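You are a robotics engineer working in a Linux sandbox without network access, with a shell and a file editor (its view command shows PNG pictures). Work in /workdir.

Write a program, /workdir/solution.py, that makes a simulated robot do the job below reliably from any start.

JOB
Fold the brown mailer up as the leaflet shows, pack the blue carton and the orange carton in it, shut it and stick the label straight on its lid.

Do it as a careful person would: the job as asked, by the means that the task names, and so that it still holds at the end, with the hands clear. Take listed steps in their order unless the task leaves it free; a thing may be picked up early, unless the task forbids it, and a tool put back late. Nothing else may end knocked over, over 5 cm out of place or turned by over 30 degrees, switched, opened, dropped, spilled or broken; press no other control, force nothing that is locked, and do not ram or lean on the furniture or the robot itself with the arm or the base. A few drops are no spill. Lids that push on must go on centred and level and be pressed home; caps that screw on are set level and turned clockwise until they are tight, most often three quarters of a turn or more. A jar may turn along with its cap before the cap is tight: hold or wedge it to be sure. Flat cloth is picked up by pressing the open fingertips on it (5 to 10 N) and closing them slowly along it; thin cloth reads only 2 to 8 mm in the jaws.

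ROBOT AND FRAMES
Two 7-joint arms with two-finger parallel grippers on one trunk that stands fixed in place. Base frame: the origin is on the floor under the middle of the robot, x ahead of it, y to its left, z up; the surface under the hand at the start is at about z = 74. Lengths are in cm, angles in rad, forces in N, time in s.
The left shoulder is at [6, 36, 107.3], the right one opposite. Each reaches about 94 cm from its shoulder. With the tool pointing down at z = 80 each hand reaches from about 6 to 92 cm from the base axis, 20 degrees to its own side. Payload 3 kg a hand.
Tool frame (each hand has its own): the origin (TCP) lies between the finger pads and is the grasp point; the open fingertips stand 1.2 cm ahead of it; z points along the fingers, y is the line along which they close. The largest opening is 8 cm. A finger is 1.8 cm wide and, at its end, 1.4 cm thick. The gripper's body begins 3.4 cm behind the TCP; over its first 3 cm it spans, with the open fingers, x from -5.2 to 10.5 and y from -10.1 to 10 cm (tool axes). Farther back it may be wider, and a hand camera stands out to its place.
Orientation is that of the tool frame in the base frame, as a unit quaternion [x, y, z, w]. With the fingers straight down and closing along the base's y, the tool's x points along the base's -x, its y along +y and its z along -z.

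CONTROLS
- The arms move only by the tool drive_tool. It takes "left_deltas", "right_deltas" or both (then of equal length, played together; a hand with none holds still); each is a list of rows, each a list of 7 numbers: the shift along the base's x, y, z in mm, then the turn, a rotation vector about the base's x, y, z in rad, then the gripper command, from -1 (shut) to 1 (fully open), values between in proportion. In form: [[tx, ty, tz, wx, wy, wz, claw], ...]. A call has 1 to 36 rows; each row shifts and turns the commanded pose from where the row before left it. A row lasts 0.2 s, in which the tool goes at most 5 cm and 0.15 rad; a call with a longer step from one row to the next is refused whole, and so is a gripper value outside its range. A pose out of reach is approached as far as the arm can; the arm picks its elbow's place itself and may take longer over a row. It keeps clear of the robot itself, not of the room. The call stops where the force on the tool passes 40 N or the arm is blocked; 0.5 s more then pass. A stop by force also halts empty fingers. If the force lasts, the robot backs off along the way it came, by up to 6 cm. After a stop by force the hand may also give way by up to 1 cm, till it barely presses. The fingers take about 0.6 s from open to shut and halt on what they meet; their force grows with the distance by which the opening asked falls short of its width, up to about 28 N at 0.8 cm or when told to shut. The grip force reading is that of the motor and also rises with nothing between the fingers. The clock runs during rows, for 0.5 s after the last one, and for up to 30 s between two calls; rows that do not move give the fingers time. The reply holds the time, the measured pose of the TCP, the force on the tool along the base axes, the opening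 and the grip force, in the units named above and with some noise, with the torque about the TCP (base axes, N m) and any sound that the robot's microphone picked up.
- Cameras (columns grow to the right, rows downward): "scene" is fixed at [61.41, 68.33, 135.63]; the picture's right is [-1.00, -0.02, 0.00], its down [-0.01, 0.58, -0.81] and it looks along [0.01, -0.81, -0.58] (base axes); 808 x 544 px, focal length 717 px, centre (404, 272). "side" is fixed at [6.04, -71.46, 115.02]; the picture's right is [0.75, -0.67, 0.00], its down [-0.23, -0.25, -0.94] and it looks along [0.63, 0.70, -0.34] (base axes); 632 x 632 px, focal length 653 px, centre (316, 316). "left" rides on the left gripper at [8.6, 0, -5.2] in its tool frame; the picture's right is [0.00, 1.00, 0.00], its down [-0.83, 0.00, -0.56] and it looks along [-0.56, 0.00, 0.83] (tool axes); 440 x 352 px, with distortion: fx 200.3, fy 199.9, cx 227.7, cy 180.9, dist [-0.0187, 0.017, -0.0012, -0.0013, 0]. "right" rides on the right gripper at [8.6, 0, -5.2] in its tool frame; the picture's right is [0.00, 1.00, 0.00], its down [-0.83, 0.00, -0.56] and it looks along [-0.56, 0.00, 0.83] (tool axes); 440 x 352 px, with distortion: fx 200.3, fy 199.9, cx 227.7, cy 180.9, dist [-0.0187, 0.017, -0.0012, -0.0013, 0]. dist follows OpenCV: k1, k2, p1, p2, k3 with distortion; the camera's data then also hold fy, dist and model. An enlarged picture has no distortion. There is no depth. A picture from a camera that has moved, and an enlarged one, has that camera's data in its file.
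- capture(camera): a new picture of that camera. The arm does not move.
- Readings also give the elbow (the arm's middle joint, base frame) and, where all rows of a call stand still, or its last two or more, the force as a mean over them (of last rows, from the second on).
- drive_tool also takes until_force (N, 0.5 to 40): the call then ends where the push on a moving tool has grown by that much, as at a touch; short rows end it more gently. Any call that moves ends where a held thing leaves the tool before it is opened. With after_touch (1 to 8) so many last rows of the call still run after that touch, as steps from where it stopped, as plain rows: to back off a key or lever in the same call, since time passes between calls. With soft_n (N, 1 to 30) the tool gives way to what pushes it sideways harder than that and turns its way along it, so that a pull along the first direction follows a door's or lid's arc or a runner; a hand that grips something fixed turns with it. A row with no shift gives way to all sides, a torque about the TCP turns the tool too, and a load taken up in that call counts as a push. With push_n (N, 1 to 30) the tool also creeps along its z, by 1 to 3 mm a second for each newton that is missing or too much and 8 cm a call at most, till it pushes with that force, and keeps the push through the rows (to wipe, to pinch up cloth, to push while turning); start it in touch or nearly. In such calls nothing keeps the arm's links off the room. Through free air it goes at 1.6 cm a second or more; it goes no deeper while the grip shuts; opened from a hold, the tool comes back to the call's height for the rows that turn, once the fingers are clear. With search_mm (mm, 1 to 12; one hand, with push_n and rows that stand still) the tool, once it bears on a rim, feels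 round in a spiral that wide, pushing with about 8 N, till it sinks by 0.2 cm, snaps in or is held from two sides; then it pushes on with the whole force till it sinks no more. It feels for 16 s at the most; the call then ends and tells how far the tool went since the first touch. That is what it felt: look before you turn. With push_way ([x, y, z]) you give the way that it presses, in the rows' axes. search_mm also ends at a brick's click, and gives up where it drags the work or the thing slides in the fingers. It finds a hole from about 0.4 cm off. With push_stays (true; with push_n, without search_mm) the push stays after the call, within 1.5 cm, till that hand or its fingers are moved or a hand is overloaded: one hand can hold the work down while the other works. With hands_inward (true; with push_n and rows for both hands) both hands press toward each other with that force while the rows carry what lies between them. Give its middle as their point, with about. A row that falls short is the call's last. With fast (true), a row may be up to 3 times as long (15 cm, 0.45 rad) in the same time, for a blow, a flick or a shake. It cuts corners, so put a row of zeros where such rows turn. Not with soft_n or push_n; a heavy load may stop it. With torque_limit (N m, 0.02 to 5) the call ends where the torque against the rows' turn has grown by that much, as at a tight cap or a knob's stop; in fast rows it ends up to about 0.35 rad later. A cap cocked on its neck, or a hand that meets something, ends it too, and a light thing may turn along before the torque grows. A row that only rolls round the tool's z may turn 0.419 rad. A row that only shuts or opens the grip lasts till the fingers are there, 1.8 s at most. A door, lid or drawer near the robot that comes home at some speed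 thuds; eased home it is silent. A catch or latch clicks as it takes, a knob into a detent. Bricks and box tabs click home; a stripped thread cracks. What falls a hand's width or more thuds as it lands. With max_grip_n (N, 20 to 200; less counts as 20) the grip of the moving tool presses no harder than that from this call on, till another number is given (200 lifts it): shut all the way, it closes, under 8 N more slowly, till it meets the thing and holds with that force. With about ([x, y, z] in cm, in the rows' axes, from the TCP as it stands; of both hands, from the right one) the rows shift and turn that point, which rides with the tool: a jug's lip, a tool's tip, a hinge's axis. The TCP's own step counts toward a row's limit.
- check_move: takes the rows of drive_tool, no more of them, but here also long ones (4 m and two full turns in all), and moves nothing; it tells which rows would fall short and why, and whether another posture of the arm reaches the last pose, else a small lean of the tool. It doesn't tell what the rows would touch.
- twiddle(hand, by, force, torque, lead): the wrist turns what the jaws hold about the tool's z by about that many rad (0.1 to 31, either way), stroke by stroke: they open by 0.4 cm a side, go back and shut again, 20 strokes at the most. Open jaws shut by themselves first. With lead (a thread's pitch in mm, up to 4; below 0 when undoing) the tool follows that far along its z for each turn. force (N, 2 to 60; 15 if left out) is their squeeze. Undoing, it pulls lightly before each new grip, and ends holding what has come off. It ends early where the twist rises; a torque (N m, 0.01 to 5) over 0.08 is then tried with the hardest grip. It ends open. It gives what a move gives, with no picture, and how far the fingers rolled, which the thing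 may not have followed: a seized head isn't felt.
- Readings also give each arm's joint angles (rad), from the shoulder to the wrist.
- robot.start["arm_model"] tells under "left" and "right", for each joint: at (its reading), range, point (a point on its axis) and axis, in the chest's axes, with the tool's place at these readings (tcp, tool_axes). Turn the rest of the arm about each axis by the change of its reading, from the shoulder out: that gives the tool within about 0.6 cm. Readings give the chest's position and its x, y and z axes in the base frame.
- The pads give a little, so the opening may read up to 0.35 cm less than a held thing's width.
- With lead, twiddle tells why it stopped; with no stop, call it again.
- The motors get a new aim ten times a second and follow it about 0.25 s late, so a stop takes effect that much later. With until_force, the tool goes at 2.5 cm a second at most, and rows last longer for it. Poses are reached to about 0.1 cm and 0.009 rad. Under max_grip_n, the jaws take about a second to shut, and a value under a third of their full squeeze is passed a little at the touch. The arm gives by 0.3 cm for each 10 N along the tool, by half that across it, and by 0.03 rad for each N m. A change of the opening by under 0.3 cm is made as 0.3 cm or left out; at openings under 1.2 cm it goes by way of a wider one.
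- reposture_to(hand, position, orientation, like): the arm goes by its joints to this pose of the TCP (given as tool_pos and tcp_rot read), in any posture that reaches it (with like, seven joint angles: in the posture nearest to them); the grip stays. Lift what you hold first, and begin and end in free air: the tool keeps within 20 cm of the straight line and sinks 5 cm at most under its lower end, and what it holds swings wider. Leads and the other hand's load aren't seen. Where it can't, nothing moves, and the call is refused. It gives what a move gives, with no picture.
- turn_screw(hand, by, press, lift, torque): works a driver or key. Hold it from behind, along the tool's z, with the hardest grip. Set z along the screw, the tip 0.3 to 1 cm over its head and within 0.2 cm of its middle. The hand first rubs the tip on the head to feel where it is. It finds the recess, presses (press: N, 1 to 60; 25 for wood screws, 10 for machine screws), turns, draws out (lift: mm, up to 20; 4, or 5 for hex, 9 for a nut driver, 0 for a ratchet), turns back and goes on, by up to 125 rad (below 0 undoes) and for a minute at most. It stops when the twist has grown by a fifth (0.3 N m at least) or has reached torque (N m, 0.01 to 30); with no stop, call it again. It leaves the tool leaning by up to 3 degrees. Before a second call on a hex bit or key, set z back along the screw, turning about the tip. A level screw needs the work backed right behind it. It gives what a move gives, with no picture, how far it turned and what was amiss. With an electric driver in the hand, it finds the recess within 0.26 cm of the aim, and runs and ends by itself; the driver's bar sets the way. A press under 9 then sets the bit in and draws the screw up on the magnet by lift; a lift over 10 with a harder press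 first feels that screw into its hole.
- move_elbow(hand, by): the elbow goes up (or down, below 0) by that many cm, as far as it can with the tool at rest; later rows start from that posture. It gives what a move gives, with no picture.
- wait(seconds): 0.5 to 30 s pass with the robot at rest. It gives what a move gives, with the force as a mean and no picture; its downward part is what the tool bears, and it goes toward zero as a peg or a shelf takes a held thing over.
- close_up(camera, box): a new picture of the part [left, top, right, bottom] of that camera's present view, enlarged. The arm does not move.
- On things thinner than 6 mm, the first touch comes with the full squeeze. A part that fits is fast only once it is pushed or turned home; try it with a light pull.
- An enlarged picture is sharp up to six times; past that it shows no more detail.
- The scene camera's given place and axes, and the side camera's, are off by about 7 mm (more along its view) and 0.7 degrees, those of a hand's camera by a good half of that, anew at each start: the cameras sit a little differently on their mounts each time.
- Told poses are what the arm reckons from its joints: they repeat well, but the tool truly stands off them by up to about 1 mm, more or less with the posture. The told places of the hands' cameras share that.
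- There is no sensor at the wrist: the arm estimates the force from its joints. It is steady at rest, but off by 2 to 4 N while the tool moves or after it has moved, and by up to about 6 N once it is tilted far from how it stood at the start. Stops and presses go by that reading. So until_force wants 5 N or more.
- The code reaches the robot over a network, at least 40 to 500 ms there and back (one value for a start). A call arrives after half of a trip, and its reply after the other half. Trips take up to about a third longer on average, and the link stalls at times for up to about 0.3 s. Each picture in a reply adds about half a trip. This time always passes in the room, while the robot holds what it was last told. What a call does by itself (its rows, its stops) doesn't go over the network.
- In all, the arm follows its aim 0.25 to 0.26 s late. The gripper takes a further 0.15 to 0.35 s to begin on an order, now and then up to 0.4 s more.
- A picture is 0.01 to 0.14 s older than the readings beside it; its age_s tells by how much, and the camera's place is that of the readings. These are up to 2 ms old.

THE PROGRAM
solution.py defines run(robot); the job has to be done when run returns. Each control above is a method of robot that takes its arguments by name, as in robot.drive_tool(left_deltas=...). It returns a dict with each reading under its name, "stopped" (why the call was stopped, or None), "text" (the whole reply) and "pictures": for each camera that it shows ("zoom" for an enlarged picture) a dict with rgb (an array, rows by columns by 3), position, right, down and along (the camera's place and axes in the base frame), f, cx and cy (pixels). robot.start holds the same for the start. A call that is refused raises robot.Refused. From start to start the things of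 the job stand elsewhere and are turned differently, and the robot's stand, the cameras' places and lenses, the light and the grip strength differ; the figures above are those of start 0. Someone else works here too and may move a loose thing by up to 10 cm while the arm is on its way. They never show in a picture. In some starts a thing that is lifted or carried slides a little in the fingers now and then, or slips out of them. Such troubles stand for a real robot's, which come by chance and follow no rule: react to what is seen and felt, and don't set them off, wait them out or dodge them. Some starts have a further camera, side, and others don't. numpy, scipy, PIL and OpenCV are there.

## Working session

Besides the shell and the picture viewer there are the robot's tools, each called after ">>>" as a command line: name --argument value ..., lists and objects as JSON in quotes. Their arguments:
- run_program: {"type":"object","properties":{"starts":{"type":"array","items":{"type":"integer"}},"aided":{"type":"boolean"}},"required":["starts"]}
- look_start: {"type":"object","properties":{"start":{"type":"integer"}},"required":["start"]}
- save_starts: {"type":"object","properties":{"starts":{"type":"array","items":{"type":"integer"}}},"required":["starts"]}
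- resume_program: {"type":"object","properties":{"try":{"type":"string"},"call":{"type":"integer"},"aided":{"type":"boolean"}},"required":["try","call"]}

Start 0 reads:
t: 0.0
left_tool_pos: [60.5, 10.94, 105.2]
left_tcp_rot: [0.0, 1.0, 0.0, 0.0]
left_ft_force: [0.0, 0.0, 0.0]
left_moment: [0.0, 0.0, 0.0]
left_grip_width: 8.0
left_grasp_force: 0.1
left_joint angles: [0.346, 0.173, 0.091, 1.897, -0.017, 1.073, 0.443]
left_elbow: [18.49, 30.7, 137.0]
right_tool_pos: [51.14, -34.41, 103.12]
right_tcp_rot: [0.0, 1.0, 0.0, 0.0]
right_ft_force: [0.0, 0.0, 0.0]
right_moment: [0.0, 0.0, 0.0]
right_grip_width: 8.0
right_grasp_force: 0.1
right_joint angles: [0.016, -0.239, 0.019, 2.443, 0.005, 0.935, 0.03]
right_elbow: [6.61, -35.79, 140.0]
chest position: [-0.0, 0.02, 107.29]
chest axes: [[1.0, 0.0, 0.0], [0.0, 1.0, 0.0], [0.0, 0.0, 1.0]]
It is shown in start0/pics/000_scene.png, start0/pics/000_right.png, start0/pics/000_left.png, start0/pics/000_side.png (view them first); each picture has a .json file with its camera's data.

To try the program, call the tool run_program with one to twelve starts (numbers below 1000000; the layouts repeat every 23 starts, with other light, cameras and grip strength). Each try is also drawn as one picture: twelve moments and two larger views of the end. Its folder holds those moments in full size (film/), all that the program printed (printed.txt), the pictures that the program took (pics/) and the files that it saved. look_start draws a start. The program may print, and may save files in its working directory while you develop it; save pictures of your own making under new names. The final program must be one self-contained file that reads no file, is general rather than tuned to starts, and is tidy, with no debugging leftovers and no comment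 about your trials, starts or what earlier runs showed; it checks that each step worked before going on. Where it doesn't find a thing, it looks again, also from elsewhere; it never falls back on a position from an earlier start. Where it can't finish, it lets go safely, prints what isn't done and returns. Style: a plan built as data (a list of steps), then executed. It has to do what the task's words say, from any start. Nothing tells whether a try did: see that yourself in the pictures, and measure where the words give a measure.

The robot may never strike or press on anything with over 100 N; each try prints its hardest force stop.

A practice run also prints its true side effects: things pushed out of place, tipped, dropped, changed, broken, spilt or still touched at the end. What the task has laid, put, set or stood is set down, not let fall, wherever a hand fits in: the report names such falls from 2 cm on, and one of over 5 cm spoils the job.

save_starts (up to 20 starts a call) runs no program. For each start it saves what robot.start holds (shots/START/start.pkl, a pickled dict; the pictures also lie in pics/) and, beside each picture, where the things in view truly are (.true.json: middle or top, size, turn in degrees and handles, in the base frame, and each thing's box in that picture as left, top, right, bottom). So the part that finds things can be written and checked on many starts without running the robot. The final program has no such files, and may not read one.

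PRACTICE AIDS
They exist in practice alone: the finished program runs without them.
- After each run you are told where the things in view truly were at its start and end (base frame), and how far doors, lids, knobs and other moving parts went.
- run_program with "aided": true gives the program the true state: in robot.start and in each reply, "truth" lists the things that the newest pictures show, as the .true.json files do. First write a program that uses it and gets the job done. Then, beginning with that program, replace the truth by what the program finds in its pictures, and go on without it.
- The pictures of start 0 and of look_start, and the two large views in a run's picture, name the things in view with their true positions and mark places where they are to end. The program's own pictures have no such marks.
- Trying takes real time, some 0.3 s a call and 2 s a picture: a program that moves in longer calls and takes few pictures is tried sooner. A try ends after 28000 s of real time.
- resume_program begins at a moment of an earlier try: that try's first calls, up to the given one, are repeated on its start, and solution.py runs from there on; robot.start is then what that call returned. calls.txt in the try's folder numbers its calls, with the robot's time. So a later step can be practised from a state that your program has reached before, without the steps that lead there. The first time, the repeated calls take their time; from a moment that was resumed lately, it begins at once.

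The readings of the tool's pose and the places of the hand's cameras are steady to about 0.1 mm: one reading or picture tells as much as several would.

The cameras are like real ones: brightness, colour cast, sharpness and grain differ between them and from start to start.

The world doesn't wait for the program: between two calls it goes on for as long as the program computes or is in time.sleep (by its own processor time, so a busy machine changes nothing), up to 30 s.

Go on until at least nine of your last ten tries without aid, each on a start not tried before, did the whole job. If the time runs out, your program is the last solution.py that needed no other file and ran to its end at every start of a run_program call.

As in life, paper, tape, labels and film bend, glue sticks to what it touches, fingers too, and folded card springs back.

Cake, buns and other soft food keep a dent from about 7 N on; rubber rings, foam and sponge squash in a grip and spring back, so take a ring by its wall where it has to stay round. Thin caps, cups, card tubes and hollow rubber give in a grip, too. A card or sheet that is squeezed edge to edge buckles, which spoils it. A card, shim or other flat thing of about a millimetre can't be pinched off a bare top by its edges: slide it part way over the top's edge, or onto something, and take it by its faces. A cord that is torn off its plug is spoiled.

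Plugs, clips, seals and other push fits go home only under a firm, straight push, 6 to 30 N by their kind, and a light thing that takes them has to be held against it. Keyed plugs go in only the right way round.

```bash
cd /workdir; ls -laR . | head -50; cat start0/pics/*.json | head -200; nproc; free -g; python3 -V
```

```text
.:
total 16
drwxr-xr-x  4 agent agent 4096 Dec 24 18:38 .
drwxr-xr-x 22 root  root  4096 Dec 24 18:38 ..
drwxr-xr-x  2 agent agent 4096 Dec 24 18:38 pics
drwxr-xr-x  3 agent agent 4096 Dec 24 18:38 start0

./pics:
total 8
drwxr-xr-x 2 agent agent 4096 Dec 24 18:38 .
drwxr-xr-x 4 agent agent 4096 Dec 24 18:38 ..

./start0:
total 12
drwxr-xr-x 3 agent agent 4096 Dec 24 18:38 .
drwxr-xr-x 4 agent agent 4096 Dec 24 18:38 ..
drwxr-xr-x 2 agent agent 4096 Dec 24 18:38 pics

./start0/pics:
total 1664
drwxr-xr-x 2 agent agent   4096 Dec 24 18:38 .
drwxr-xr-x 3 agent agent   4096 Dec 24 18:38 ..
-rw-r--r-- 1 agent agent    272 Jan  1  1970 000_left.json
-rw-r--r-- 1 agent agent 216940 Jan  1  1970 000_left.png
-rw-r--r-- 1 agent agent    270 Jan  1  1970 000_right.json
-rw-r--r-- 1 agent agent 243106 Jan  1  1970 000_right.png
-rw-r--r-- 1 agent agent    196 Jan  1  1970 000_scene.json
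-rw-r--r-- 1 agent agent 660743 Jan  1  1970 000_scene.png
-rw-r--r-- 1 agent agent    196 Jan  1  1970 000_side.json
-rw-r--r-- 1 agent agent 551167 Jan  1  1970 000_side.png
{"position": [51.92, 10.97, 110.42], "right": [-0.0011, 1.0, 0.0009], "down": [0.8275, 0.0004, 0.5614], "along": [0.5614, 0.0014, -0.8275], "f": 200.3, "cx": 227.7, "cy": 180.9, "fy": 199.9, "dist": [-0.0187, 0.017, -0.0012, -0.0013, 0], "model": "radial", "age_s": 0.045}{"position": [42.54, -34.44, 108.44], "right": [-0.001, 1.0, 0.0006], "down": [0.8271, 0.0005, 0.562], "along": [0.562, 0.0011, -0.8271], "f": 200.3, "cx": 227.7, "cy": 180.9, "fy": 199.9, "dist": [-0.0187, 0.017, -0.0012, -0.0013, 0], "model": "radial", "age_s": 0.024}{"position": [61.41, 68.33, 135.63], "right": [-0.9998, -0.0174, 0.0], "down": [-0.0102, 0.5841, -0.8116], "along": [0.0141, -0.8115, -0.5842], "f": 716.9, "cx": 404.0, "cy": 272.0, "age_s": 0.04}{"position": [6.04, -71.46, 115.02], "right": [0.7463, -0.6656, 0.0], "down": [-0.2257, -0.2531, -0.9408], "along": [0.6261, 0.7021, -0.3391], "f": 652.9, "cx": 316.0, "cy": 316.0, "age_s": 0.022}2
               total        used        free      shared  buff/cache   available
Mem:               3           0           3           0           0           3
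Swap:              0           0           0
Python 3.13.15
```

View /workdir/start0/pics/000_scene.png

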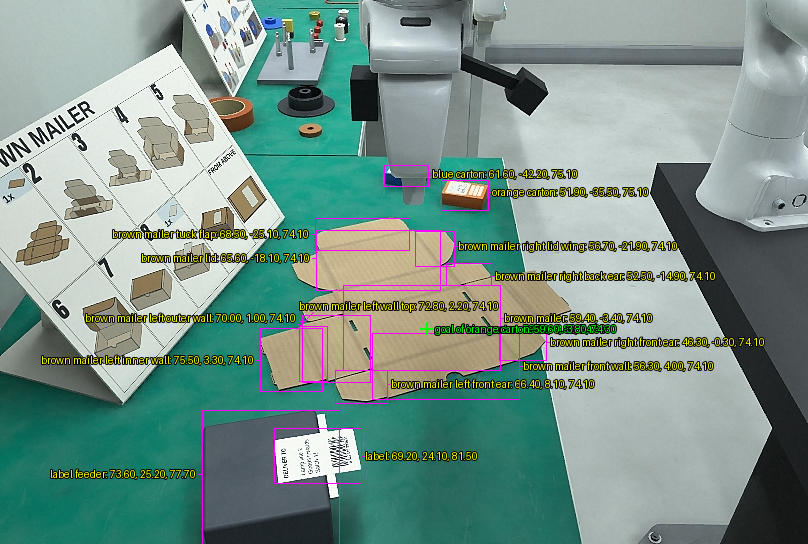

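View /workdir/start0/pics/000_right.png

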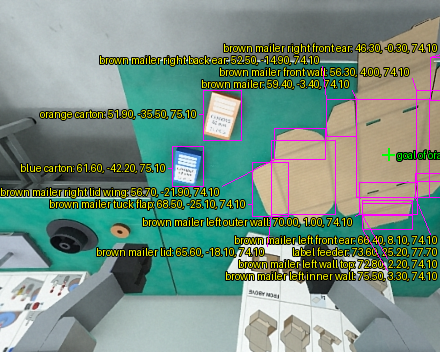

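View /workdir/start0/pics/000_left.png

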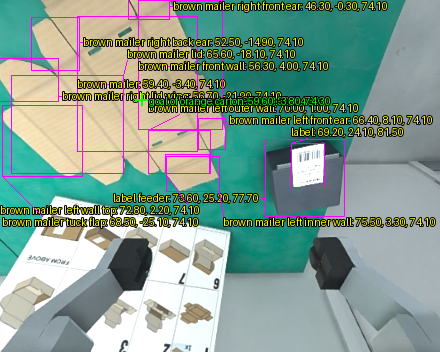

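View /workdir/start0/pics/000_side.png

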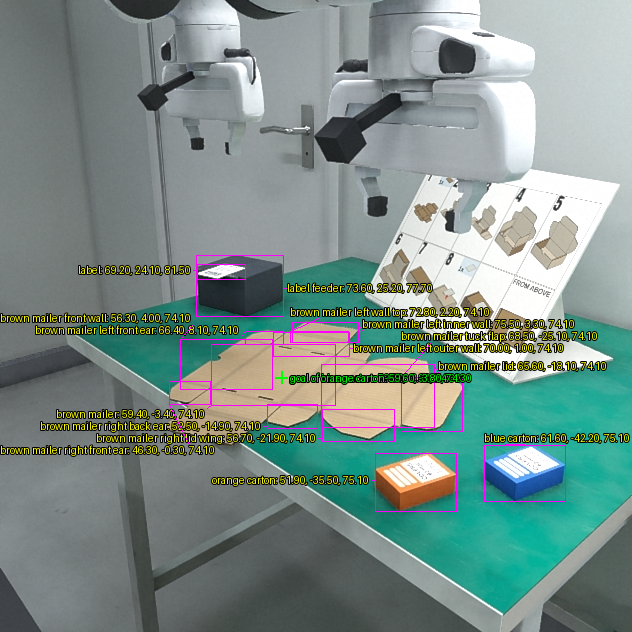

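>>> save_starts --starts '[0,1,2,3,4,5,6,7,8,9,10,11]'

```text
shots/0: start.pkl, pics/000_scene.true.json, pics/000_right.true.json, pics/000_left.true.json, pics/000_side.true.json
shots/1: start.pkl, pics/000_scene.true.json, pics/000_right.true.json, pics/000_left.true.json, pics/000_side.true.json
shots/2: start.pkl, pics/000_scene.true.json, pics/000_right.true.json, pics/000_left.true.json, pics/000_side.true.json
shots/3: start.pkl, pics/000_scene.true.json, pics/000_right.true.json, pics/000_left.true.json, pics/000_side.true.json
shots/4: start.pkl, pics/000_scene.true.json, pics/000_right.true.json, pics/000_left.true.json, pics/000_side.true.json
shots/5: start.pkl, pics/000_scene.true.json, pics/000_right.true.json, pics/000_left.true.json, pics/000_side.true.json
shots/6: start.pkl, pics/000_scene.true.json, pics/000_right.true.json, pics/000_left.true.json, pics/000_side.true.json
shots/7: start.pkl, pics/000_scene.true.json, pics/000_right.true.json, pics/000_left.true.json, pics/000_side.true.json
shots/8: start.pkl, pics/000_scene.true.json, pics/000_right.true.json, pics/000_left.true.json, pics/000_side.true.json
shots/9: start.pkl, pics/000_scene.true.json, pics/000_right.true.json, pics/000_left.true.json, pics/000_side.true.json
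shots/10: start.pkl, pics/000_scene.true.json, pics/000_right.true.json, pics/000_left.true.json, pics/000_side.true.json
shots/11: start.pkl, pics/000_scene.true.json, pics/000_right.true.json, pics/000_left.true.json, pics/000_side.true.json
```

```bash
cd /workdir; ls -R shots | head -40; cat shots/0/pics/*scene*.true.json
```

```text
shots:
0
1
10
11
2
3
4
5
6
7
8
9

shots/0:
pics
start.pkl

shots/0/pics:
000_left.json
000_left.png
000_left.true.json
000_right.json
000_right.png
000_right.true.json
000_scene.json
000_scene.png
000_scene.true.json
000_side.json
000_side.png
000_side.true.json

shots/1:
pics
start.pkl

shots/1/pics:
000_left.json
000_left.png
000_left.true.json
{"time_s": 0.0, "things": [{"name": "brown mailer", "centre": [59.4, -3.4, 74.1], "size": [17.6, 10.8, 0.3], "yaw": -157.0, "tilt": 0, "foot_top_z": [74.0, 74.3], "box": [343, 285, 500, 370]}, {"name": "blue carton", "centre": [61.6, -42.2, 75.1], "size": [4.6, 6.8, 2.2], "yaw": 76.0, "tilt": 0, "foot_top_z": [74.0, 76.2], "box": [384, 165, 428, 186]}, {"name": "brown mailer inside", "top": [59.6, -3.8, 74.3], "size": [13.2, 8.1], "yaw": -157.0}, {"name": "orange carton", "centre": [51.9, -35.5, 75.1], "size": [4.6, 6.8, 2.2], "yaw": 75.0, "tilt": 0, "foot_top_z": [74.0, 76.2], "box": [441, 180, 488, 210]}, {"name": "label", "centre": [69.2, 24.1, 81.5], "size": [5.0, 7.5, 0.0], "yaw": -77.0, "tilt": 0, "foot_top_z": [81.5, 81.6], "box": [274, 428, 361, 483]}, {"name": "brown mailer left front ear", "centre": [66.4, 8.1, 74.1], "handles": [[68.2, 8.4, 74.1]], "moves": "turns", "axis": [0.39, -0.92, 0.0], "pivot": [64.1, 7.4, 74.1], "now": -0.0, "shut_open": [90.0, 0.0], "box": [335, 370, 387, 403]}, {"name": "brown mailer right lid wing", "centre": [56.7, -21.9, 74.1], "handles": [[55.6, -23.6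, 74.1]], "moves": "turns", "axis": [-0.39, 0.92, 0.0], "pivot": [58.4, -20.9, 74.1], "now": 0.0, "shut_open": [90.0, 0.0], "box": [415, 231, 454, 266]}, {"name": "brown mailer front wall", "centre": [56.3, 4.0, 74.1], "moves": "turns", "axis": [0.92, 0.39, 0.0], "pivot": [57.3, 1.6, 74.1], "now": 0.0, "shut_open": [90.0, 0.0], "box": [372, 333, 519, 399]}, {"name": "label feeder", "centre": [73.6, 25.2, 77.7], "size": [12.0, 11.8, 7.5], "yaw": -77.0, "tilt": 0, "foot_top_z": [74.0, 81.5], "box": [202, 410, 339, 544]}, {"name": "brown mailer left outer wall", "centre": [70.0, 1.0, 74.1], "moves": "turns", "axis": [0.39, -0.92, 0.0], "pivot": [67.6, 0.0, 74.1], "now": -0.0, "shut_open": [90.0, 0.0], "box": [302, 315, 370, 382]}, {"name": "brown mailer left wall top", "centre": [72.8, 2.2, 74.1], "moves": "turns", "axis": [0.39, -0.92, 0.0], "pivot": [72.4, 2.0, 74.1], "now": 0.0, "shut_open": [90.0, 0.0], "box": [299, 326, 327, 381]}, {"name": "brown mailer right back ear", "centre": [52.5, -14.9, 74.1], "handles": [[50.6, -15.3, 74.1]], "moves": "turns", "axis": [-0.39, 0.92, 0.0], "pivot": [54.7, -14.2, 74.1], "now": 0.0, "shut_open": [90.0, 0.0], "box": [446, 263, 491, 285]}, {"name": "brown mailer tuck flap", "centre": [68.5, -25.1, 74.1], "handles": [[69.1, -26.4, 74.1]], "moves": "turns", "axis": [-0.92, -0.39, 0.0], "pivot": [67.6, -22.9, 74.1], "now": -0.0, "shut_open": [90.0, 0.0], "box": [315, 218, 409, 250]}, {"name": "brown mailer left inner wall", "centre": [75.5, 3.3, 74.1], "handles": [[77.2, 4.0, 74.1]], "moves": "turns", "axis": [0.39, -0.92, 0.0], "pivot": [73.1, 2.3, 74.1], "now": 0.0, "shut_open": [90.0, 0.0], "box": [260, 328, 322, 391]}, {"name": "brown mailer right front ear", "centre": [46.3, -0.3, 74.1], "handles": [[44.8, -1.4, 74.1]], "moves": "turns",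 "axis": [-0.39, 0.92, 0.0], "pivot": [48.4, 0.8, 74.1], "now": -0.0, "shut_open": [90.0, 0.0], "box": [499, 326, 546, 360]}, {"name": "brown mailer lid", "centre": [65.6, -18.1, 74.1], "moves": "turns", "axis": [-0.92, -0.39, 0.0], "pivot": [63.5, -13.3, 74.1], "now": -0.0, "shut_open": [90.0, 0.0], "box": [316, 230, 440, 290]}]}
```

```bash
cd /workdir; cat > show.py <<'EOF'
import json,glob,sys,pickle
for s in sorted(int(p.split('/')[1]) for p in glob.glob('shots/*')):
    th={}
    cams=[]
    for f in glob.glob(f'shots/{s}/pics/*.true.json'):
        cams.append(f.split('_')[-1].split('.')[0])
        for t in json.load(open(f))['things']: th[t['name']]=t
    print(s,cams)
    for n,t in th.items():
        if 'size' in t: print('   ',n,t.get('centre',t.get('top')),t['size'],t['yaw'])
EOF
python3 show.py; python3 -c "
import pickle
d=pickle.load(open('shots/0/start.pkl','rb'))
for k,v in d.items():
    if k!='pictures': print(k,':',v)
print(d['pictures']['left'].keys())
"
```

```text
0 ['side', 'scene', 'right', 'left']
    brown mailer [59.4, -3.4, 74.1] [17.6, 10.8, 0.3] -157.0
    blue carton [61.6, -42.2, 75.1] [4.6, 6.8, 2.2] 76.0
    brown mailer inside [59.6, -3.8, 74.3] [13.2, 8.1] -157.0
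    orange carton [51.9, -35.5, 75.1] [4.6, 6.8, 2.2] 75.0
    label [69.2, 24.1, 81.5] [5.0, 7.5, 0.0] -77.0
    label feeder [73.6, 25.2, 77.7] [12.0, 11.8, 7.5] -77.0
1 ['side', 'scene', 'right', 'left']
    brown mailer [58.5, 5.5, 74.1] [17.6, 10.8, 0.3] -61.0
    blue carton [60.8, -22.2, 75.1] [4.6, 6.8, 2.2] 29.0
    brown mailer inside [58.8, 5.7, 74.3] [13.2, 8.1] -61.0
    orange carton [73.6, -24.1, 75.1] [4.6, 6.8, 2.2] 130.0
    label [70.2, 33.8, 81.5] [5.0, 7.5, 0.0] -70.0
    label feeder [74.4, 35.3, 77.7] [12.0, 11.8, 7.5] -70.0
2 ['side', 'scene', 'right', 'left']
    brown mailer [58.9, -1.4, 74.1] [17.6, 10.8, 0.3] -84.0
    blue carton [77.7, -18.1, 75.1] [4.6, 6.8, 2.2] 65.0
    brown mailer inside [59.3, -1.3, 74.3] [13.2, 8.1] -84.0
    orange carton [58.6, -36.2, 75.1] [4.6, 6.8, 2.2] 85.0
    label [63.8, 31.1, 81.5] [5.0, 7.5, 0.0] -115.0
    label feeder [67.9, 29.1, 77.7] [12.0, 11.8, 7.5] -115.0
3 ['side', 'scene', 'right', 'left']
    brown mailer [64.2, 0.5, 74.1] [17.6, 10.8, 0.3] 61.0
    blue carton [71.0, -18.9, 75.1] [4.6, 6.8, 2.2] -33.0
    brown mailer inside [63.8, 0.7, 74.3] [13.2, 8.1] 61.0
    orange carton [74.5, -32.8, 75.1] [4.6, 6.8, 2.2] 35.0
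    label [79.2, 35.7, 81.5] [5.0, 7.5, 0.0] -124.0
4 ['side', 'scene', 'right', 'left']
    brown mailer [63.9, -4.0, 74.1] [17.6, 10.8, 0.3] 173.0
    blue carton [71.9, -36.9, 75.1] [4.6, 6.8, 2.2] -72.0
    brown mailer inside [63.8, -4.4, 74.3] [13.2, 8.1] 173.0
    orange carton [55.6, -39.4, 75.1] [4.6, 6.8, 2.2] -176.0
    label [74.3, 19.5, 81.5] [5.0, 7.5, 0.0] -61.0
    label feeder [78.3, 21.7, 77.7] [12.0, 11.8, 7.5] -61.0
5 ['side', 'scene', 'right', 'left']
    brown mailer [61.5, -18.7, 74.1] [17.6, 10.8, 0.3] -90.0
    blue carton [87.7, -40.8, 75.1] [4.6, 6.8, 2.2] -156.0
    brown mailer inside [61.9, -18.7, 74.3] [13.2, 8.1] -90.0
    orange carton [70.3, -44.8, 75.1] [4.6, 6.8, 2.2] -93.0
    label [59.9, 14.6, 81.5] [5.0, 7.5, 0.0] -105.0
    label feeder [64.3, 13.4, 77.7] [12.0, 11.8, 7.5] -105.0
6 ['side', 'scene', 'right', 'left']
    brown mailer [64.8, -10.6, 74.1] [17.6, 10.8, 0.3] -123.0
    blue carton [91.1, -35.6, 75.1] [4.6, 6.8, 2.2] 12.0
    brown mailer inside [65.2, -10.8, 74.3] [13.2, 8.1] -123.0
    orange carton [68.2, -38.1, 75.1] [4.6, 6.8, 2.2] 36.0
    label [71.3, 21.8, 81.5] [5.0, 7.5, 0.0] -62.0
    label feeder [75.3, 24.0, 77.7] [12.0, 11.8, 7.5] -62.0
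7 ['side', 'scene', 'right', 'left']
    brown mailer [57.1, -19.0, 74.1] [17.6, 10.8, 0.3] -47.0
    blue carton [76.6, -35.7, 75.1] [4.6, 6.8, 2.2] 106.0
    brown mailer inside [57.4, -18.7, 74.3] [13.2, 8.1] -47.0
    orange carton [77.6, -45.3, 75.1] [4.6, 6.8, 2.2] 121.0
    label [79.9, 20.9, 81.5] [5.0, 7.5, 0.0] -65.0
8 ['side', 'scene', 'right', 'left']
    brown mailer [67.8, -12.3, 74.1] [17.6, 10.8, 0.3] -3.0
    blue carton [68.2, -36.1, 75.1] [4.6, 6.8, 2.2] -136.0
    brown mailer inside [67.8, -11.9, 74.3] [13.2, 8.1] -3.0
    orange carton [57.6, -34.2, 75.1] [4.6, 6.8, 2.2] 10.0
    label [72.6, 34.2, 81.5] [5.0, 7.5, 0.0] -109.0
    label feeder [76.9, 32.7, 77.7] [12.0, 11.8, 7.5] -109.0
9 ['side', 'scene', 'right', 'left']
    brown mailer [67.0, -21.6, 74.1] [17.6, 10.8, 0.3] 40.0
    blue carton [61.9, -47.2, 75.1] [4.6, 6.8, 2.2] -39.0
    brown mailer inside [66.7, -21.3, 74.3] [13.2, 8.1] 40.0
    orange carton [77.8, -40.6, 75.1] [4.6, 6.8, 2.2] 12.0
    label [69.1, 9.8, 81.5] [5.0, 7.5, 0.0] -121.0
    label feeder [73.0, 7.5, 77.7] [12.0, 11.8, 7.5] -121.0
10 ['side', 'scene', 'right', 'left']
    brown mailer [65.1, 1.3, 74.1] [17.6, 10.8, 0.3] 53.0
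    blue carton [61.7, -25.5, 75.1] [4.6, 6.8, 2.2] 168.0
    brown mailer inside [64.8, 1.5, 74.3] [13.2, 8.1] 53.0
    orange carton [75.8, -23.2, 75.1] [4.6, 6.8, 2.2] -102.0
    label [85.3, 29.4, 81.5] [5.0, 7.5, 0.0] -62.0
11 ['side', 'scene', 'right', 'left']
    brown mailer [60.6, 6.0, 74.1] [17.6, 10.8, 0.3] 175.0
    blue carton [70.0, -29.7, 75.1] [4.6, 6.8, 2.2] 98.0
    brown mailer inside [60.6, 5.6, 74.3] [13.2, 8.1] 175.0
    orange carton [69.2, -42.1, 75.1] [4.6, 6.8, 2.2] -95.0
    label [71.6, 24.4, 81.5] [5.0, 7.5, 0.0] -99.0
    label feeder [76.0, 23.7, 77.7] [12.0, 11.8, 7.5] -99.0
stopped : None
text : t: 0.0
left_tool_pos: [60.5, 10.94, 105.2]
left_tcp_rot: [0.0, 1.0, 0.0, 0.0]
left_ft_force: [0.0, 0.0, 0.0]
left_moment: [0.0, 0.0, 0.0]
left_grip_width: 8.0
left_grasp_force: 0.1
left_joint angles: [0.346, 0.173, 0.091, 1.897, -0.017, 1.073, 0.443]
left_elbow: [18.49, 30.7, 137.0]
right_tool_pos: [51.14, -34.41, 103.12]
right_tcp_rot: [0.0, 1.0, 0.0, 0.0]
right_ft_force: [0.0, 0.0, 0.0]
right_moment: [0.0, 0.0, 0.0]
right_grip_width: 8.0
right_grasp_force: 0.1
right_joint angles: [0.016, -0.239, 0.019, 2.443, 0.005, 0.935, 0.03]
right_elbow: [6.61, -35.79, 140.0]
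chest position: [-0.0, 0.02, 107.29]
chest axes: [[1.0, 0.0, 0.0], [0.0, 1.0, 0.0], [0.0, 0.0, 1.0]]
t : 0.0
left_tool_pos : [60.5, 10.94, 105.2]
left_tcp_rot : [0.0, 1.0, 0.0, 0.0]
left_ft_force : [0.0, 0.0, 0.0]
left_moment : [0.0, 0.0, 0.0]
left_grip_width : 8.0
left_grasp_force : 0.1
left_joint angles : [0.346, 0.173, 0.091, 1.897, -0.017, 1.073, 0.443]
left_elbow : [18.49, 30.7, 137.0]
right_tool_pos : [51.14, -34.41, 103.12]
right_tcp_rot : [0.0, 1.0, 0.0, 0.0]
right_ft_force : [0.0, 0.0, 0.0]
right_moment : [0.0, 0.0, 0.0]
right_grip_width : 8.0
right_grasp_force : 0.1
right_joint angles : [0.016, -0.239, 0.019, 2.443, 0.005, 0.935, 0.03]
right_elbow : [6.61, -35.79, 140.0]
chest position : [-0.0, 0.02, 107.29]
chest axes : [[1.0, 0.0, 0.0], [0.0, 1.0, 0.0], [0.0, 0.0, 1.0]]
arm_model : {'left': {'at': [0.34505, 0.17226, 0.09076, 1.89787, -0.0178, 1.07268, 0.44296], 'range': [[-2.86234, 2.86234], [-1.72788, 1.72788], [-2.86234, 2.86234], [0.10472, 3.03687], [-2.86234, 2.86234], [-0.57596, 3.12414], [-3.64774, 2.07694]], 'point': [[6.0, 36.0, 0.0], [6.0, 36.0, 0.0], [11.1, 34.17, 31.13], [18.46, 30.73, 29.72], [52.56, 14.71, 18.61], [52.56, 14.71, 18.61], [60.51, 10.95, 7.91]], 'axis': [[0.0, 0.0, -1.0], [0.3382, 0.9411, 0.0], [-0.1612, 0.058, -0.9852], [0.4209, 0.907, -0.0155], [-0.7936, 0.3764, 0.4781], [0.4286, 0.9035, 0.0001], [0.0003, -0.0002, 1.0]], 'slides': [False, False, False, False, False, False, False], 'tcp': [60.5, 10.95, -2.09], 'tool_axes': [[-1.0, 0.0, 0.0003], [0.0, 1.0, 0.0002], [-0.0003, 0.0002, -1.0]]}, 'right': {'at': [0.01536, -0.23824, 0.01937, 2.44346, 0.00559, 0.93637, 0.03054], 'range': [[-2.86234, 2.86234], [-1.72788, 1.72788], [-2.86234, 2.86234], [0.10472, 3.03687], [-2.86234, 2.86234], [-0.57596, 3.12414], [-3.64774, 2.07694]], 'point':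 [[6.0, -36.0, 0.0], [6.0, -36.0, 0.0], [-1.46, -36.11, 30.71], [6.55, -35.83, 32.65], [42.35, -34.68, 16.54], [42.35, -34.68, 16.54], [51.15, -34.41, 5.84]], 'axis': [[0.0, 0.0, 1.0], [-0.0153, 0.9999, 0.0], [-0.236, -0.0036, 0.9717], [-0.0341, 0.9994, -0.0046], [0.805, 0.0248, -0.5927], [-0.0307, 0.9995, 0.0], [0.0, 0.0, -1.0]], 'slides': [False, False, False, False, False, False, False], 'tcp': [51.15, -34.41, -4.16], 'tool_axes': [[-1.0, -0.0002, 0.0], [-0.0002, 1.0, 0.0], [0.0, 0.0, -1.0]]}}
dict_keys(['position', 'right', 'down', 'along', 'f', 'cx', 'cy', 'fy', 'dist', 'model', 'age_s', 'rgb'])
```

>>> save_starts --starts '[12,13,14,15,16,17,18,19,20,21,22]'

```text
shots/12: start.pkl, pics/000_scene.true.json, pics/000_right.true.json, pics/000_left.true.json, pics/000_side.true.json
shots/13: start.pkl, pics/000_scene.true.json, pics/000_right.true.json, pics/000_left.true.json, pics/000_side.true.json
shots/14: start.pkl, pics/000_scene.true.json, pics/000_right.true.json, pics/000_left.true.json, pics/000_side.true.json
shots/15: start.pkl, pics/000_scene.true.json, pics/000_right.true.json, pics/000_left.true.json, pics/000_side.true.json
shots/16: start.pkl, pics/000_scene.true.json, pics/000_right.true.json, pics/000_left.true.json, pics/000_side.true.json
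shots/17: start.pkl, pics/000_scene.true.json, pics/000_right.true.json, pics/000_left.true.json, pics/000_side.true.json
shots/18: start.pkl, pics/000_scene.true.json, pics/000_right.true.json, pics/000_left.true.json, pics/000_side.true.json
shots/19: start.pkl, pics/000_scene.true.json, pics/000_right.true.json, pics/000_left.true.json, pics/000_side.true.json
shots/20: start.pkl, pics/000_scene.true.json, pics/000_right.true.json, pics/000_left.true.json, pics/000_side.true.json
shots/21: start.pkl, pics/000_scene.true.json, pics/000_right.true.json, pics/000_left.true.json, pics/000_side.true.json
shots/22: start.pkl, pics/000_scene.true.json, pics/000_right.true.json, pics/000_left.true.json, pics/000_side.true.json
```

```bash
cd /workdir; python3 show.py | grep -v inside | awk '/^[0-9]/{printf "\n%s: ", $0; next} {printf "%s |", $0}' | sed 's/\[17.6, 10.8, 0.3\]//; s/\[4.6, 6.8, 2.2\]//g; s/\[5.0, 7.5, 0.0\]//; s/\[12.0, 11.8, 7.5\]//; s/  */ /g' | tail -n 12; mkdir -p v; python3 -c "
from PIL import Image
for k in range(2):
    M=Image.new('RGB',(4*505,3*340))
    for i in range(12):
        s=k*12+i
        if s>22: break
        M.paste(Image.open(f'shots/{s}/pics/000_scene.png').resize((505,340)),((i%4)*505,(i//4)*340))
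    M.save(f'v/m{k}.png')
"
```

```text
11 ['side', 'scene', 'right', 'left']: brown mailer [60.6, 6.0, 74.1] 175.0 | blue carton [70.0, -29.7, 75.1] 98.0 | orange carton [69.2, -42.1, 75.1] -95.0 | label [71.6, 24.4, 81.5] -99.0 | label feeder [76.0, 23.7, 77.7] -99.0 |
12 ['side', 'scene', 'right', 'left']: brown mailer [63.2, -8.9, 74.1] -123.0 | blue carton [63.8, -46.4, 75.1] 111.0 | orange carton [82.2, -33.6, 75.1] -30.0 | label [72.2, 15.6, 81.5] -84.0 | label feeder [76.7, 16.1, 77.7] -84.0 |
13 ['side', 'scene', 'right', 'left']: brown mailer [66.5, -10.1, 74.1] 118.0 | blue carton [54.3, -37.9, 75.1] -154.0 | orange carton [70.1, -41.9, 75.1] 57.0 | label [71.5, 21.4, 81.5] -89.0 |
14 ['side', 'scene', 'right', 'left']: brown mailer [66.9, 2.6, 74.1] 152.0 | blue carton [72.2, -27.0, 75.1] -17.0 | orange carton [56.8, -29.2, 75.1] -69.0 | label [68.5, 27.0, 81.5] -58.0 | label feeder [72.3, 29.5, 77.7] -58.0 |
15 ['side', 'scene', 'right', 'left']: brown mailer [61.4, 11.5, 74.1] -163.0 | blue carton [48.6, -24.5, 75.1] 69.0 | orange carton [60.5, -28.7, 75.1] 91.0 | label [51.9, 32.8, 81.5] -68.0 | label feeder [56.1, 34.5, 77.7] -68.0 |
16 ['side', 'scene', 'right', 'left']: brown mailer [60.3, -10.8, 74.1] 34.0 | blue carton [71.2, -26.8, 75.1] -76.0 | orange carton [52.9, -33.4, 75.1] -158.0 | label [50.4, 23.8, 81.5] -70.0 | label feeder [54.7, 25.4, 77.7] -70.0 |
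17 ['side', 'scene', 'right', 'left']: brown mailer [66.9, 11.1, 74.1] -148.0 | blue carton [58.9, -31.4, 75.1] -41.0 | orange carton [59.4, -13.3, 75.1] 109.0 | label [76.5, 32.0, 81.5] -88.0 | label feeder [81.0, 32.1, 77.7] -88.0 |
18 ['side', 'scene', 'right', 'left']: brown mailer [67.5, 5.0, 74.1] 158.0 | blue carton [67.7, -26.9, 75.1] -151.0 | orange carton [82.9, -19.1, 75.1] -167.0 | label [87.8, 42.0, 81.5] -114.0 |
19 ['side', 'scene', 'right', 'left']: brown mailer [58.0, -18.9, 74.1] -23.0 | blue carton [52.2, -37.7, 75.1] 80.0 | orange carton [76.6, -37.8, 75.1] 46.0 | label [49.9, 9.8, 81.5] -65.0 | label feeder [54.0, 11.8, 77.7] -65.0 |
20 ['side', 'scene', 'right', 'left']: brown mailer [65.1, 11.4, 74.1] -172.0 | blue carton [64.4, -39.8, 75.1] 129.0 | orange carton [69.5, -29.4, 75.1] 2.0 | label [60.0, 31.5, 81.5] -106.0 | label feeder [64.4, 30.3, 77.7] -106.0 | brake ring [80.5, -55.7, 74.5] [4.4, 4.4, 1.0] -90.0 |
21 ['side', 'scene', 'right', 'left']: brown mailer [63.8, -27.7, 74.1] -18.0 | blue carton [66.2, -44.7, 75.1] 90.0 | orange carton [78.2, -45.1, 75.1] -164.0 | label [71.6, 23.8, 81.5] -76.0 |
22 ['side', 'scene', 'right', 'left']: brown mailer [67.6, -6.8, 74.1] 44.0 | blue carton [75.2, -34.5, 75.1] -40.0 | orange carton [55.2, -30.7, 75.1] 101.0 | label [77.3, 30.5, 81.5] -93.0 |
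```

View /workdir/v/m0.png

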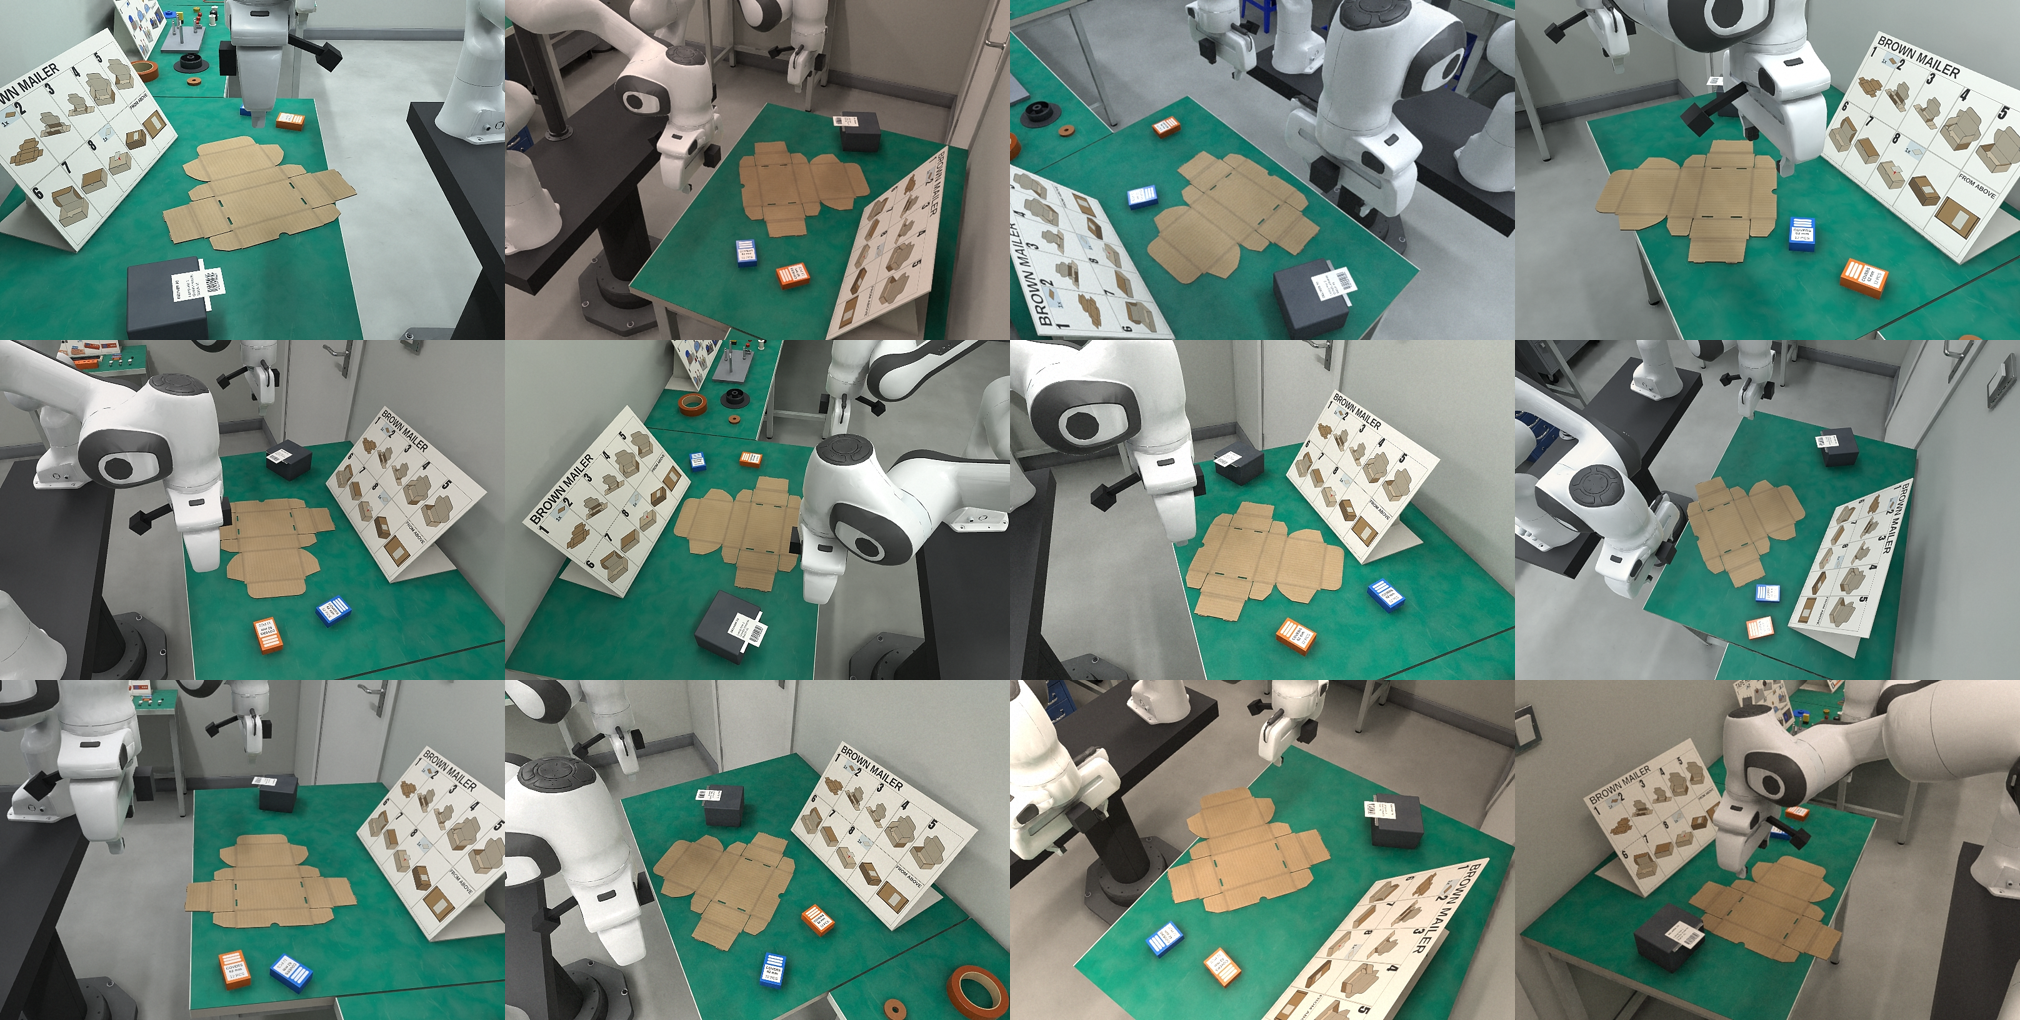

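View /workdir/v/m1.png

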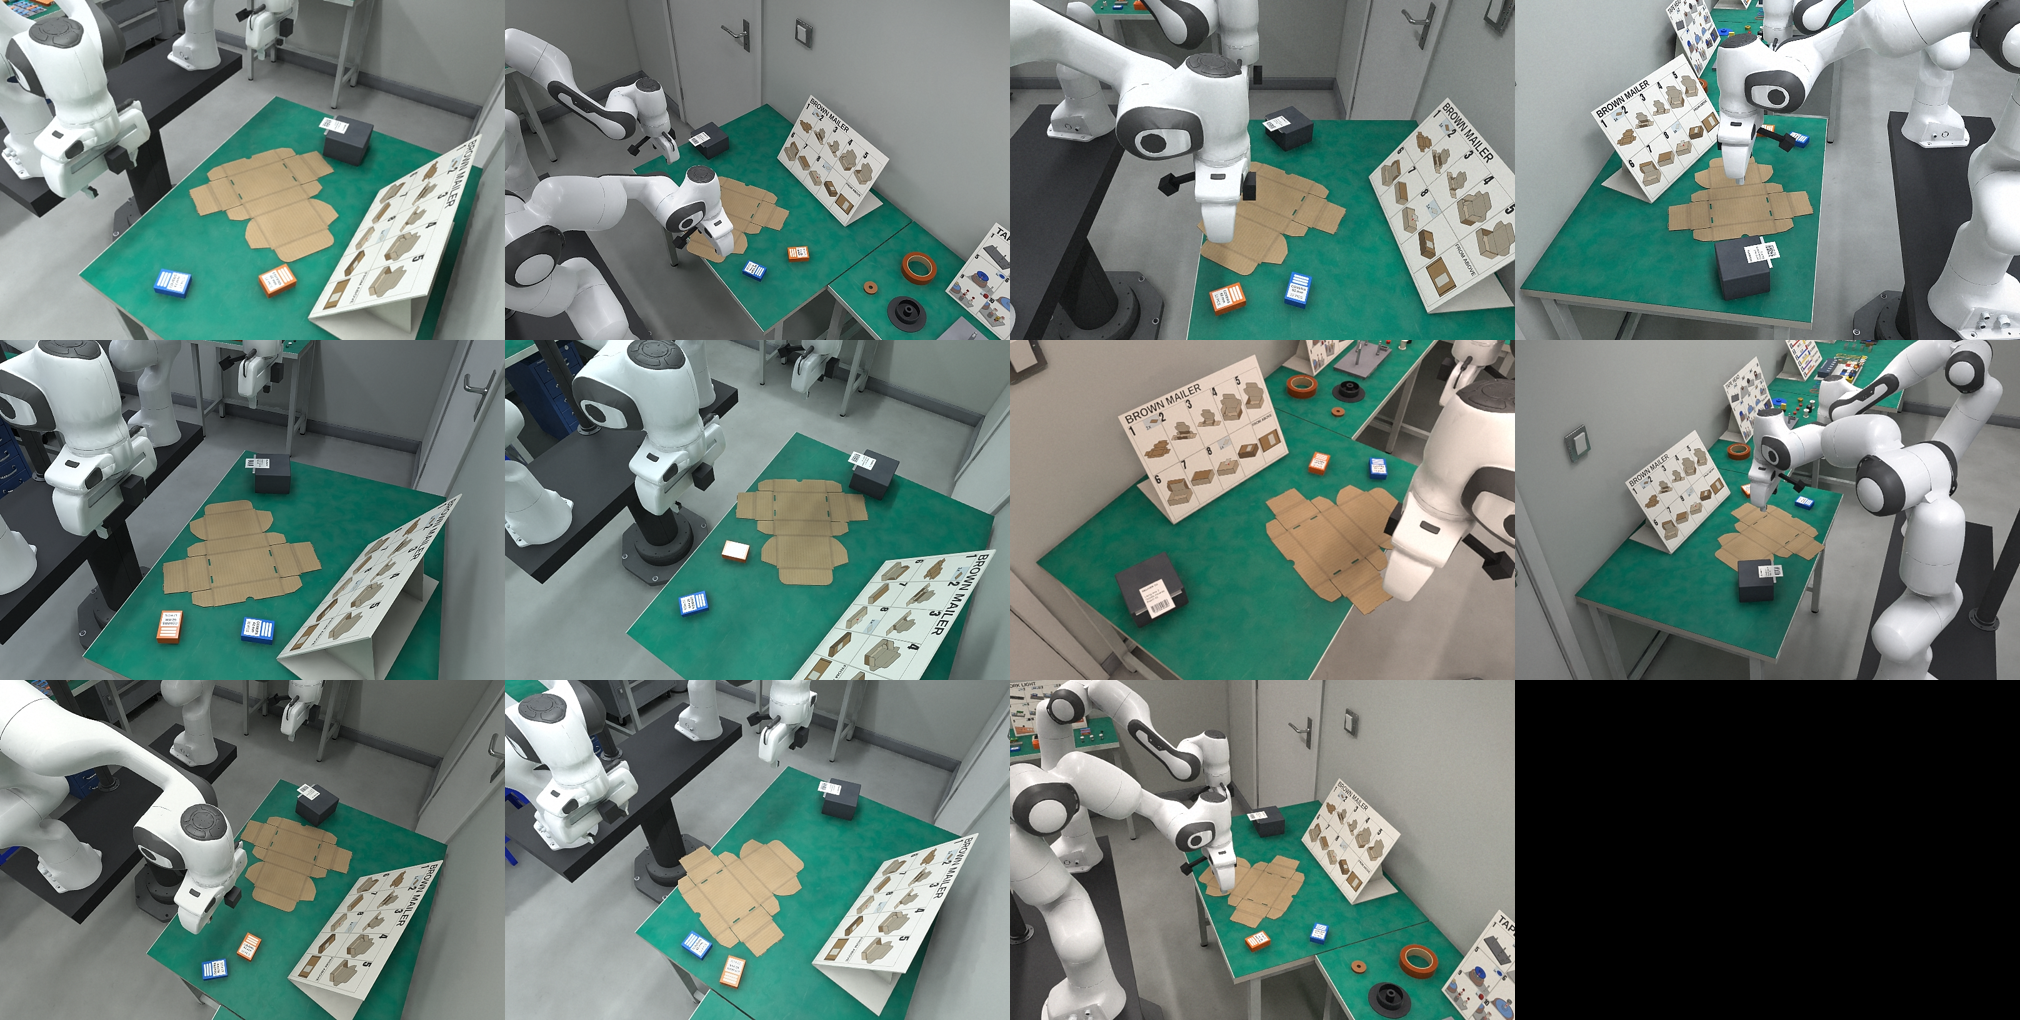

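```bash
cd /workdir; cat > solution.py <<'EOF'
import numpy as np, pickle
from PIL import Image
def run(robot):
    print(robot.start.get('truth'))
    boxes=[(480,40,808,430),(560,70,700,210),(640,100,808,270),(490,170,650,330),(600,250,780,420),(110,200,450,430)]
    for i,b in enumerate(boxes):
        r=robot.close_up(camera='scene',box=list(b))
        print(r['text'])
        p=r['pictures']['zoom']
        print({k:v for k,v in p.items() if k!='rgb'},p['rgb'].shape)
EOF
```

```text
(no output)
```

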